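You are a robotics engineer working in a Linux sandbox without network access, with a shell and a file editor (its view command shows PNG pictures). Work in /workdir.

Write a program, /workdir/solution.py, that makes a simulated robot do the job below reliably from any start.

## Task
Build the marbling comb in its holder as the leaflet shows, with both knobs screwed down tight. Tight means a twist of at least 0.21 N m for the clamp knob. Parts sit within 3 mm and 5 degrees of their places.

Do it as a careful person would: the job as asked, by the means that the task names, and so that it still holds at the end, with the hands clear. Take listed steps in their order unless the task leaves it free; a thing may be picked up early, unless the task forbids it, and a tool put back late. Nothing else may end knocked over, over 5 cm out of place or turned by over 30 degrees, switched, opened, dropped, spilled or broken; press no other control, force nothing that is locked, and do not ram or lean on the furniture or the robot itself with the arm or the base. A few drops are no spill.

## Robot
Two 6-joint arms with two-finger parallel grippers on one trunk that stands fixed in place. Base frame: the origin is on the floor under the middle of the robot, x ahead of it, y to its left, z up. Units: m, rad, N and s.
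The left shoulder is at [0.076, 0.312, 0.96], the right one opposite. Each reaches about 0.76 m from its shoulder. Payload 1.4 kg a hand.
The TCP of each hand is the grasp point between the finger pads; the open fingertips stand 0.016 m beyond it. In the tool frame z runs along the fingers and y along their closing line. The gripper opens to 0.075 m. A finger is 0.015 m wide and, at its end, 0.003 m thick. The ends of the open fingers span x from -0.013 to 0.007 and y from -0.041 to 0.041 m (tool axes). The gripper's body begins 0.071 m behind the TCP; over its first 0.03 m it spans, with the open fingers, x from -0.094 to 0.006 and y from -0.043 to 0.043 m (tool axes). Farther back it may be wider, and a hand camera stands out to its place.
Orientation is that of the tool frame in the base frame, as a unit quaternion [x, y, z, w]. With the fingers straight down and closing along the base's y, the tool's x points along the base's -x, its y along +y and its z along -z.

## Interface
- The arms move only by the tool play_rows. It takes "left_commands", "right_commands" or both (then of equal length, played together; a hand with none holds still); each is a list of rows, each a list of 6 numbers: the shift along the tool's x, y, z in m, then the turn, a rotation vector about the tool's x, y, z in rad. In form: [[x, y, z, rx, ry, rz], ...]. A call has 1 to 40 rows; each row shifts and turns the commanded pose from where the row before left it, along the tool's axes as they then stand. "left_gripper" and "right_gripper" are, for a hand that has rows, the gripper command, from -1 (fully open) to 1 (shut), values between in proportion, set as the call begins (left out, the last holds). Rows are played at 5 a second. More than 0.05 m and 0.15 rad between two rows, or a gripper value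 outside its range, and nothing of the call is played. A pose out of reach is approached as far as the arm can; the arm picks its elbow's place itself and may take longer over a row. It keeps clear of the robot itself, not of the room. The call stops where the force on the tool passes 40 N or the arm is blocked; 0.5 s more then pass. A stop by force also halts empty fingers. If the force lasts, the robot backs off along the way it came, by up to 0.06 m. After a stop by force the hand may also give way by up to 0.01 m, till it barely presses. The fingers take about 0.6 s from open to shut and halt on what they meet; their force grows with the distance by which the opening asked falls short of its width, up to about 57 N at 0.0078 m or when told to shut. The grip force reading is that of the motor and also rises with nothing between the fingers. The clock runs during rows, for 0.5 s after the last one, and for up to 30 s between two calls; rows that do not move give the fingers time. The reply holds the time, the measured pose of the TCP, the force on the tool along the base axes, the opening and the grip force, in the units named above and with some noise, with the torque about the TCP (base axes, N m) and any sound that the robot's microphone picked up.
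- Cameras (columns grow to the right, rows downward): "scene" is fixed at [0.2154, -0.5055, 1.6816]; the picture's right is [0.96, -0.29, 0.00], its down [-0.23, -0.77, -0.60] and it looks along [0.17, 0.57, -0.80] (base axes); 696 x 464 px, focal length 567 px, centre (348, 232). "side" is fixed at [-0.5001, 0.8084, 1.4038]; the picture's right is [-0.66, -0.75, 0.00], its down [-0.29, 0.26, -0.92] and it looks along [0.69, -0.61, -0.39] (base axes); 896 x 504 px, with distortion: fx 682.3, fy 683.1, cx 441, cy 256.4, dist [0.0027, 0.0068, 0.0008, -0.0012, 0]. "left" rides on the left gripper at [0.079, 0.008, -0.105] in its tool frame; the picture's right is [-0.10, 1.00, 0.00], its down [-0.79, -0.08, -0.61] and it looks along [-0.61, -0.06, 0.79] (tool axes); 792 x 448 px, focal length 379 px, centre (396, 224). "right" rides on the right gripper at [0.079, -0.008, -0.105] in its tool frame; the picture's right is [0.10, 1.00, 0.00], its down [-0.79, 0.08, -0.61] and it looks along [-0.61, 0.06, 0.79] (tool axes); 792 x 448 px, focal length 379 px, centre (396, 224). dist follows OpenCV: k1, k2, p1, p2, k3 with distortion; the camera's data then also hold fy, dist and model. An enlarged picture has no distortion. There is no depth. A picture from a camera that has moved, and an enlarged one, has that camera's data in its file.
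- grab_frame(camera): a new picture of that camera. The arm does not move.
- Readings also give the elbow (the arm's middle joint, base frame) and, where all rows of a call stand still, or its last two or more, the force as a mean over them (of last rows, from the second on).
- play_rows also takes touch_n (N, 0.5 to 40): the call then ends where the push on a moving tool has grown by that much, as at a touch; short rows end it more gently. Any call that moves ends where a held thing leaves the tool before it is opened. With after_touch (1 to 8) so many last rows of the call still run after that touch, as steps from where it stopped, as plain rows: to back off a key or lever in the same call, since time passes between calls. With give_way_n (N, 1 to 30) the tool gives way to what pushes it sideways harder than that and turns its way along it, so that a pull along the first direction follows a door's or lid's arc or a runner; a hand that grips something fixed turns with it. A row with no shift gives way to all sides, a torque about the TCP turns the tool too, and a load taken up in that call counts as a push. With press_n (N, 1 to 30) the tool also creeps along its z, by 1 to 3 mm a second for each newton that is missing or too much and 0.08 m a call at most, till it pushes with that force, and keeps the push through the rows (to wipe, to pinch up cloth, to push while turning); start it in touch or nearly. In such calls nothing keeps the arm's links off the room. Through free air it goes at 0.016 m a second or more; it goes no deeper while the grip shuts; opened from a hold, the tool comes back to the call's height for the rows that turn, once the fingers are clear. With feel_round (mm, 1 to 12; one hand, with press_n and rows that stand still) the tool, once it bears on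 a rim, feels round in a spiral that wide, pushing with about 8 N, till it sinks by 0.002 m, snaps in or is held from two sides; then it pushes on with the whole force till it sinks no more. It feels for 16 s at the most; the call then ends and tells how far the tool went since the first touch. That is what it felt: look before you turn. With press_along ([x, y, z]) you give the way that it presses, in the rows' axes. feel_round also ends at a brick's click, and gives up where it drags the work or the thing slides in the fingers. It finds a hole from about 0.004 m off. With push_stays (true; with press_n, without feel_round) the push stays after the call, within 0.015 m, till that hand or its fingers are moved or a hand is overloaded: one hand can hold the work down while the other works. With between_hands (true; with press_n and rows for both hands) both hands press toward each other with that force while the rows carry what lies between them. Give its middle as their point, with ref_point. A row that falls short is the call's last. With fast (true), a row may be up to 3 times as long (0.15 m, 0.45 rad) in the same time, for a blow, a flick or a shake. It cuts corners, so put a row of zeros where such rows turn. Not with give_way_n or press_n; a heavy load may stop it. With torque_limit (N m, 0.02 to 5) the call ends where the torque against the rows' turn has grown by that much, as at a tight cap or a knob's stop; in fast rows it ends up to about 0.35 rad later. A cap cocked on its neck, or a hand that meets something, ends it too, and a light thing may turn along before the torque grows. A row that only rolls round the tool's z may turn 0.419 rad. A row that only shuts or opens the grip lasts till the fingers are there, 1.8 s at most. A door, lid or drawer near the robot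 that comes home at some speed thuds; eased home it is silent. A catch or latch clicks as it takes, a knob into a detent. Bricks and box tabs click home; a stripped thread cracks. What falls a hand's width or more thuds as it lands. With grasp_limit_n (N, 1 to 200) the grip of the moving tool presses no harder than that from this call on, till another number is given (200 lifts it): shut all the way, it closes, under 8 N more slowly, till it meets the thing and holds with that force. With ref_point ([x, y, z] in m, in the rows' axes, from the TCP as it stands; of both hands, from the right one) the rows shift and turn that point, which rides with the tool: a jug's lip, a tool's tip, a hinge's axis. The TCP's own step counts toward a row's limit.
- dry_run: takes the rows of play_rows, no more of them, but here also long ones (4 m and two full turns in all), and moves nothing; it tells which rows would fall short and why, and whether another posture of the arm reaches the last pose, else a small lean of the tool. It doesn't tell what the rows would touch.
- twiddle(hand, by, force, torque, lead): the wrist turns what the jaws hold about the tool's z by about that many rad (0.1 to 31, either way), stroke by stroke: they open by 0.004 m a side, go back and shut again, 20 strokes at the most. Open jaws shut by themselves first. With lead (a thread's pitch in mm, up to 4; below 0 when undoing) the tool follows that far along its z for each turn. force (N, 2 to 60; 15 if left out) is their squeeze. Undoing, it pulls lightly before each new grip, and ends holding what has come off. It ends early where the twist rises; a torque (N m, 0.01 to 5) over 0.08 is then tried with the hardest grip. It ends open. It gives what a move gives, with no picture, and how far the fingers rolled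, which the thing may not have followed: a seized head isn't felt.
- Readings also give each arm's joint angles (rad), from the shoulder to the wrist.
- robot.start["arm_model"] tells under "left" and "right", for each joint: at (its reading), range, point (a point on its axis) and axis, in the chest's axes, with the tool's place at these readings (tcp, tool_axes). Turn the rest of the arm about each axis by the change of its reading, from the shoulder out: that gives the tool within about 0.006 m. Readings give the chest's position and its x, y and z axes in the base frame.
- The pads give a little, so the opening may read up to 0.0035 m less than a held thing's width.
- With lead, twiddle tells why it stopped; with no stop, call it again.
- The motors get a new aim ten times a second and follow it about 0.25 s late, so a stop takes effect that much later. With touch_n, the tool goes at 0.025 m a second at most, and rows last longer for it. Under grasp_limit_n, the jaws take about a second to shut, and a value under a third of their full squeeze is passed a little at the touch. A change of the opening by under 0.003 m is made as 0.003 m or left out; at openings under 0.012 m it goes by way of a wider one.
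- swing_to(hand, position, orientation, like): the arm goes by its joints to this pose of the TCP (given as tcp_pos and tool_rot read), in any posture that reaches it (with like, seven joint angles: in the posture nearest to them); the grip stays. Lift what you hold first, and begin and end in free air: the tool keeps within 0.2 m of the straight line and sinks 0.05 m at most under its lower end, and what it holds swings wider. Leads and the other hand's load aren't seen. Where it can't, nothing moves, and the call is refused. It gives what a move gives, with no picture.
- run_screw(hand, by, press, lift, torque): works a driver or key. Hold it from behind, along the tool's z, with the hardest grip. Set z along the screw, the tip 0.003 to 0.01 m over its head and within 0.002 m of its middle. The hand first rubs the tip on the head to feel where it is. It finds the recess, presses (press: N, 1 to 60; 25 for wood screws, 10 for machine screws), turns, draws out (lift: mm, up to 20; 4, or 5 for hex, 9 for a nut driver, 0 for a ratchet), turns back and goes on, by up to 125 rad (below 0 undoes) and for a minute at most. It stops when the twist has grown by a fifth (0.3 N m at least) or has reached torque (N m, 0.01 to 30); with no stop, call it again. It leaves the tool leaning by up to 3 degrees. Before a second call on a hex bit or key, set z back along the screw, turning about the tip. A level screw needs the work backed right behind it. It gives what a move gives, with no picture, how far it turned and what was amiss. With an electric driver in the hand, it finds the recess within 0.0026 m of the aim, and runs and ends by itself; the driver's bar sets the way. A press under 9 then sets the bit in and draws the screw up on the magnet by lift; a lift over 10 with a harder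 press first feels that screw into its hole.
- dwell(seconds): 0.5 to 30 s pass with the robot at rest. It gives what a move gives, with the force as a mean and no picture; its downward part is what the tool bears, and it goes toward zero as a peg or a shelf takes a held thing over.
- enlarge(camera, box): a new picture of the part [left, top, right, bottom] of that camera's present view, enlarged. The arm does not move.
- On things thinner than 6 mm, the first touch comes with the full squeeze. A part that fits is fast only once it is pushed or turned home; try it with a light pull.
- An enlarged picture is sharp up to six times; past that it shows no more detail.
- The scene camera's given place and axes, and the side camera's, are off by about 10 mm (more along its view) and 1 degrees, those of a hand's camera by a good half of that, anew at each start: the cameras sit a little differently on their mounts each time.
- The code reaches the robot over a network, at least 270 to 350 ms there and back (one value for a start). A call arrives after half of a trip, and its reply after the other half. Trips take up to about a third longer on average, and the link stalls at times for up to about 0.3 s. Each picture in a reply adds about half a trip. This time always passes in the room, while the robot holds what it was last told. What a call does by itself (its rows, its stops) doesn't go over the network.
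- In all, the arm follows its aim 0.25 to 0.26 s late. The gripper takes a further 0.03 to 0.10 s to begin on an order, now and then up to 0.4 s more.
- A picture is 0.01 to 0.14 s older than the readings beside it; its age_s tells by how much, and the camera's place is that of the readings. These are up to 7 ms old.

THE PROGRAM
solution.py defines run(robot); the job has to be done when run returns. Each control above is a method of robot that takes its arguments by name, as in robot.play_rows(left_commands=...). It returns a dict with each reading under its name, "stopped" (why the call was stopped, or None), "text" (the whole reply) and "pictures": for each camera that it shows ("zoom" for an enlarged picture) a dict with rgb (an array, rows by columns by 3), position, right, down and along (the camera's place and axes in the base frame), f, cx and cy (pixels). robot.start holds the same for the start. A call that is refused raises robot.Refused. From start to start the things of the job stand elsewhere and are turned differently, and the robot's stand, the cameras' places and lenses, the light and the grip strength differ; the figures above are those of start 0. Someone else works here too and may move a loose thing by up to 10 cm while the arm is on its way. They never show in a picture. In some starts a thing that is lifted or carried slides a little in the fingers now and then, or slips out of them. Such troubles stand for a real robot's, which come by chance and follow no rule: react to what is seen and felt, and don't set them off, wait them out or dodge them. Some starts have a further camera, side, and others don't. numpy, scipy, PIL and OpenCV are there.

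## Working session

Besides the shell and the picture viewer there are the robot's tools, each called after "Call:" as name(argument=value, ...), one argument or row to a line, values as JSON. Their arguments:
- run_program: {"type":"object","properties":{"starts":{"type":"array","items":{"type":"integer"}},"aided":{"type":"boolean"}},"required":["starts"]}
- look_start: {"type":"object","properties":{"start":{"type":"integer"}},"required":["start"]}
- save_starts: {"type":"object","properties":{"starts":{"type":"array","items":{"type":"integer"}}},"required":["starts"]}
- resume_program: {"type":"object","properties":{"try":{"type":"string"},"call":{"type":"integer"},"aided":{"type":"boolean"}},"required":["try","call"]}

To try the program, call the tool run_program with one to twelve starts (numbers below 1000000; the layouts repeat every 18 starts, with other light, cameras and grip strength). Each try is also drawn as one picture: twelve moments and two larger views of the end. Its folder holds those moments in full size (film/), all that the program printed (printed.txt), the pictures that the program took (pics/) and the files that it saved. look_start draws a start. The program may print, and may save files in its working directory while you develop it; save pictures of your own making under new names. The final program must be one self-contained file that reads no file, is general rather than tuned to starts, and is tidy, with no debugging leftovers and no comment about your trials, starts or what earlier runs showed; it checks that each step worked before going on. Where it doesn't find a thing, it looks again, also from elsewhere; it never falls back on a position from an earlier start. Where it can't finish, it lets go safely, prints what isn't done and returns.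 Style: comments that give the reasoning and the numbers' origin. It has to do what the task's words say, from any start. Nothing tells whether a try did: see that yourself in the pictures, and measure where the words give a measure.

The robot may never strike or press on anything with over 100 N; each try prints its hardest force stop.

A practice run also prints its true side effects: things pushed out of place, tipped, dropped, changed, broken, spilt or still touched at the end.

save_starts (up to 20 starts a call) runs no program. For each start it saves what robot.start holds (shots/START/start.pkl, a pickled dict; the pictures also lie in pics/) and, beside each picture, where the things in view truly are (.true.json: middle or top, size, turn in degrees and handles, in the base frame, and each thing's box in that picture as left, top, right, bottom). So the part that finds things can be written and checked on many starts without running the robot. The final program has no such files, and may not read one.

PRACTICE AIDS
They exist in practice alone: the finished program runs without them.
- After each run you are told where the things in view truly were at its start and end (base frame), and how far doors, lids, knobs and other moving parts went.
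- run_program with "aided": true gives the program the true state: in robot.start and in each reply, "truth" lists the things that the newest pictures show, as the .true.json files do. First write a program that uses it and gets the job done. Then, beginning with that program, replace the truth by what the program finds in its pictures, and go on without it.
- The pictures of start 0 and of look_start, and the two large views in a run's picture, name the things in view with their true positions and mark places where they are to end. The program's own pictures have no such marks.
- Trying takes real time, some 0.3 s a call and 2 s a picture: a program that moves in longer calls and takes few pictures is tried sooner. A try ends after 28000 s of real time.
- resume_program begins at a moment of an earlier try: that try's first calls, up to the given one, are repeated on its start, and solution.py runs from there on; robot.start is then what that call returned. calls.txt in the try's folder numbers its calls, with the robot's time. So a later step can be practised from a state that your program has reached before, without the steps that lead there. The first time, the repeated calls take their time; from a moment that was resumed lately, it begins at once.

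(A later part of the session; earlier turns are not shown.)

View /workdir/v/ends029_0.png

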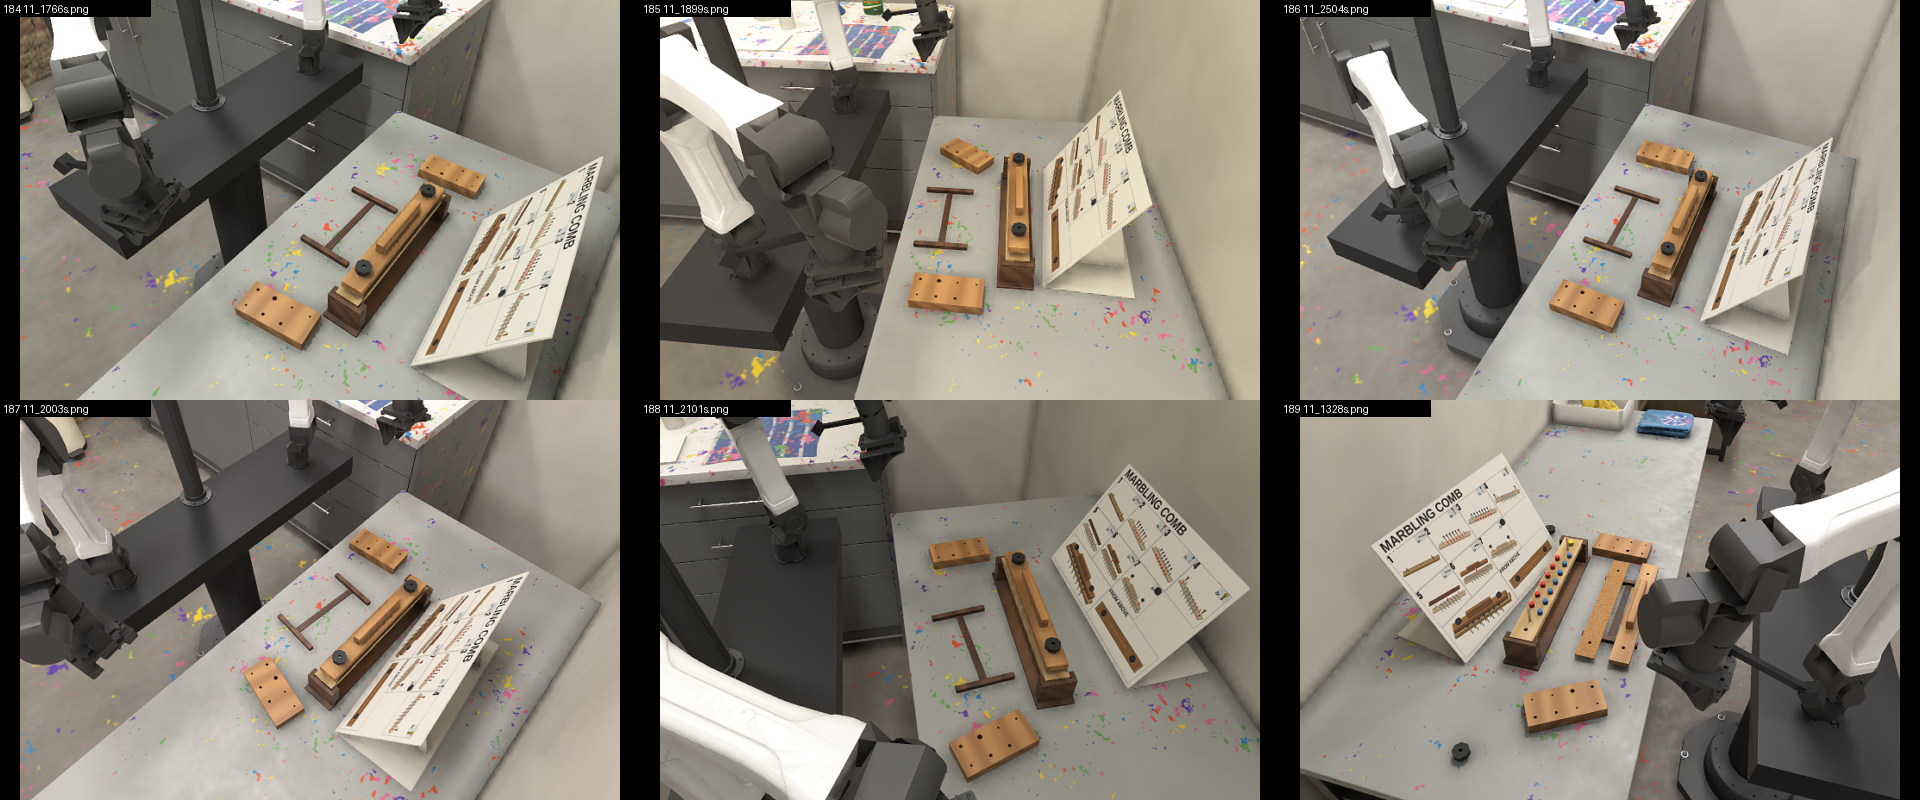

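View /workdir/v/ends029_1.png

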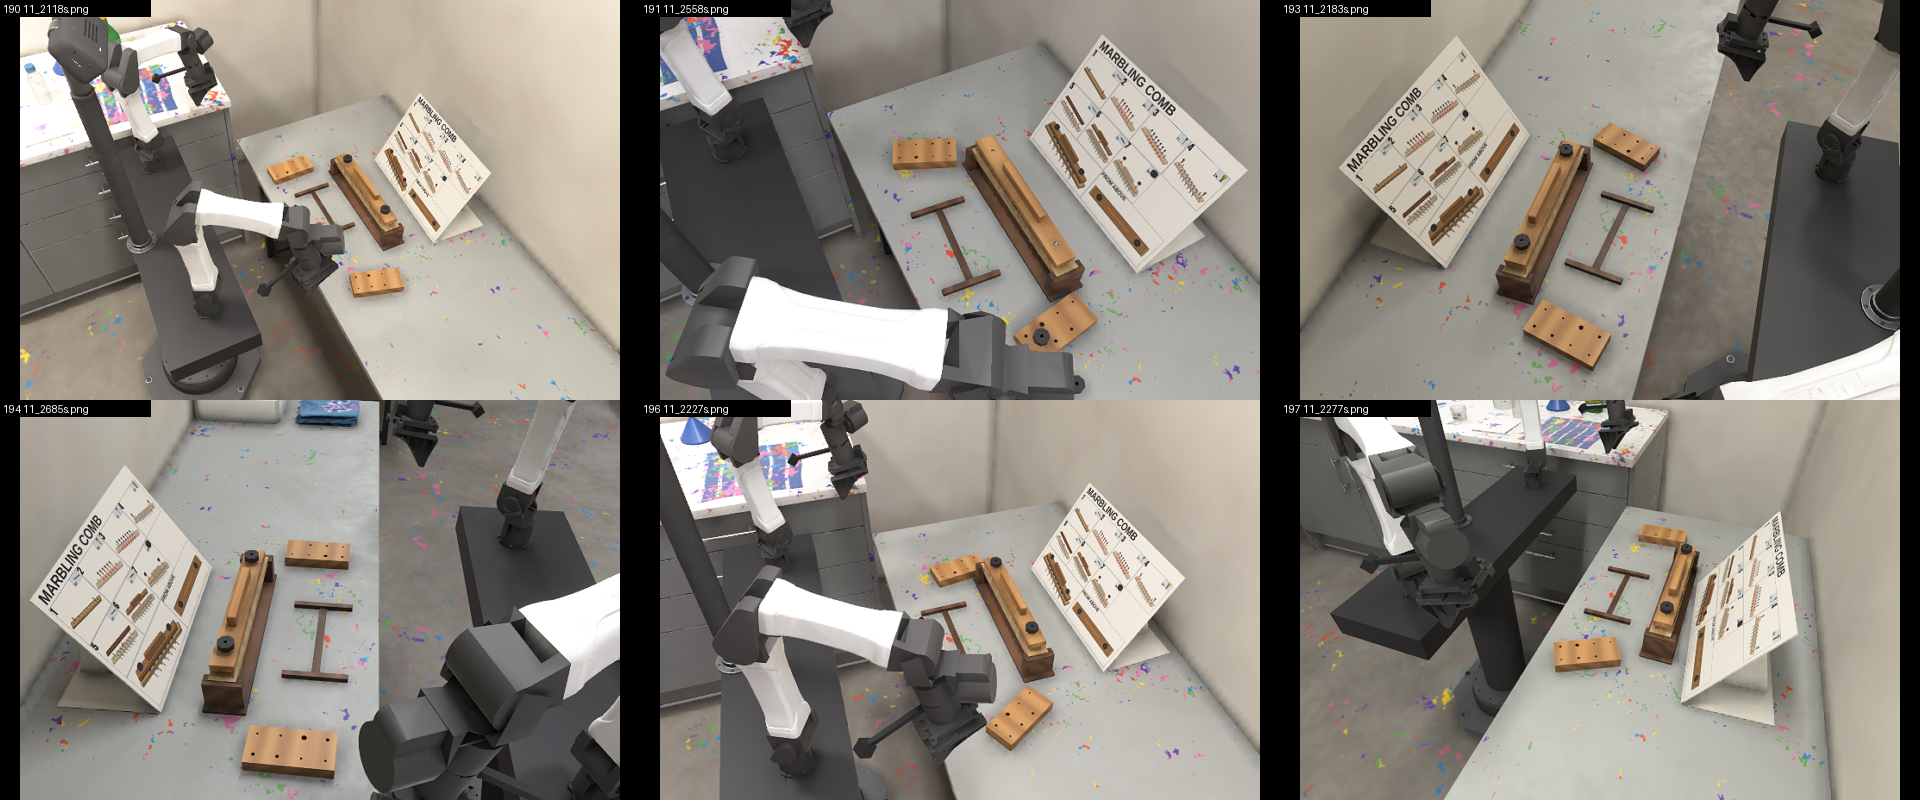

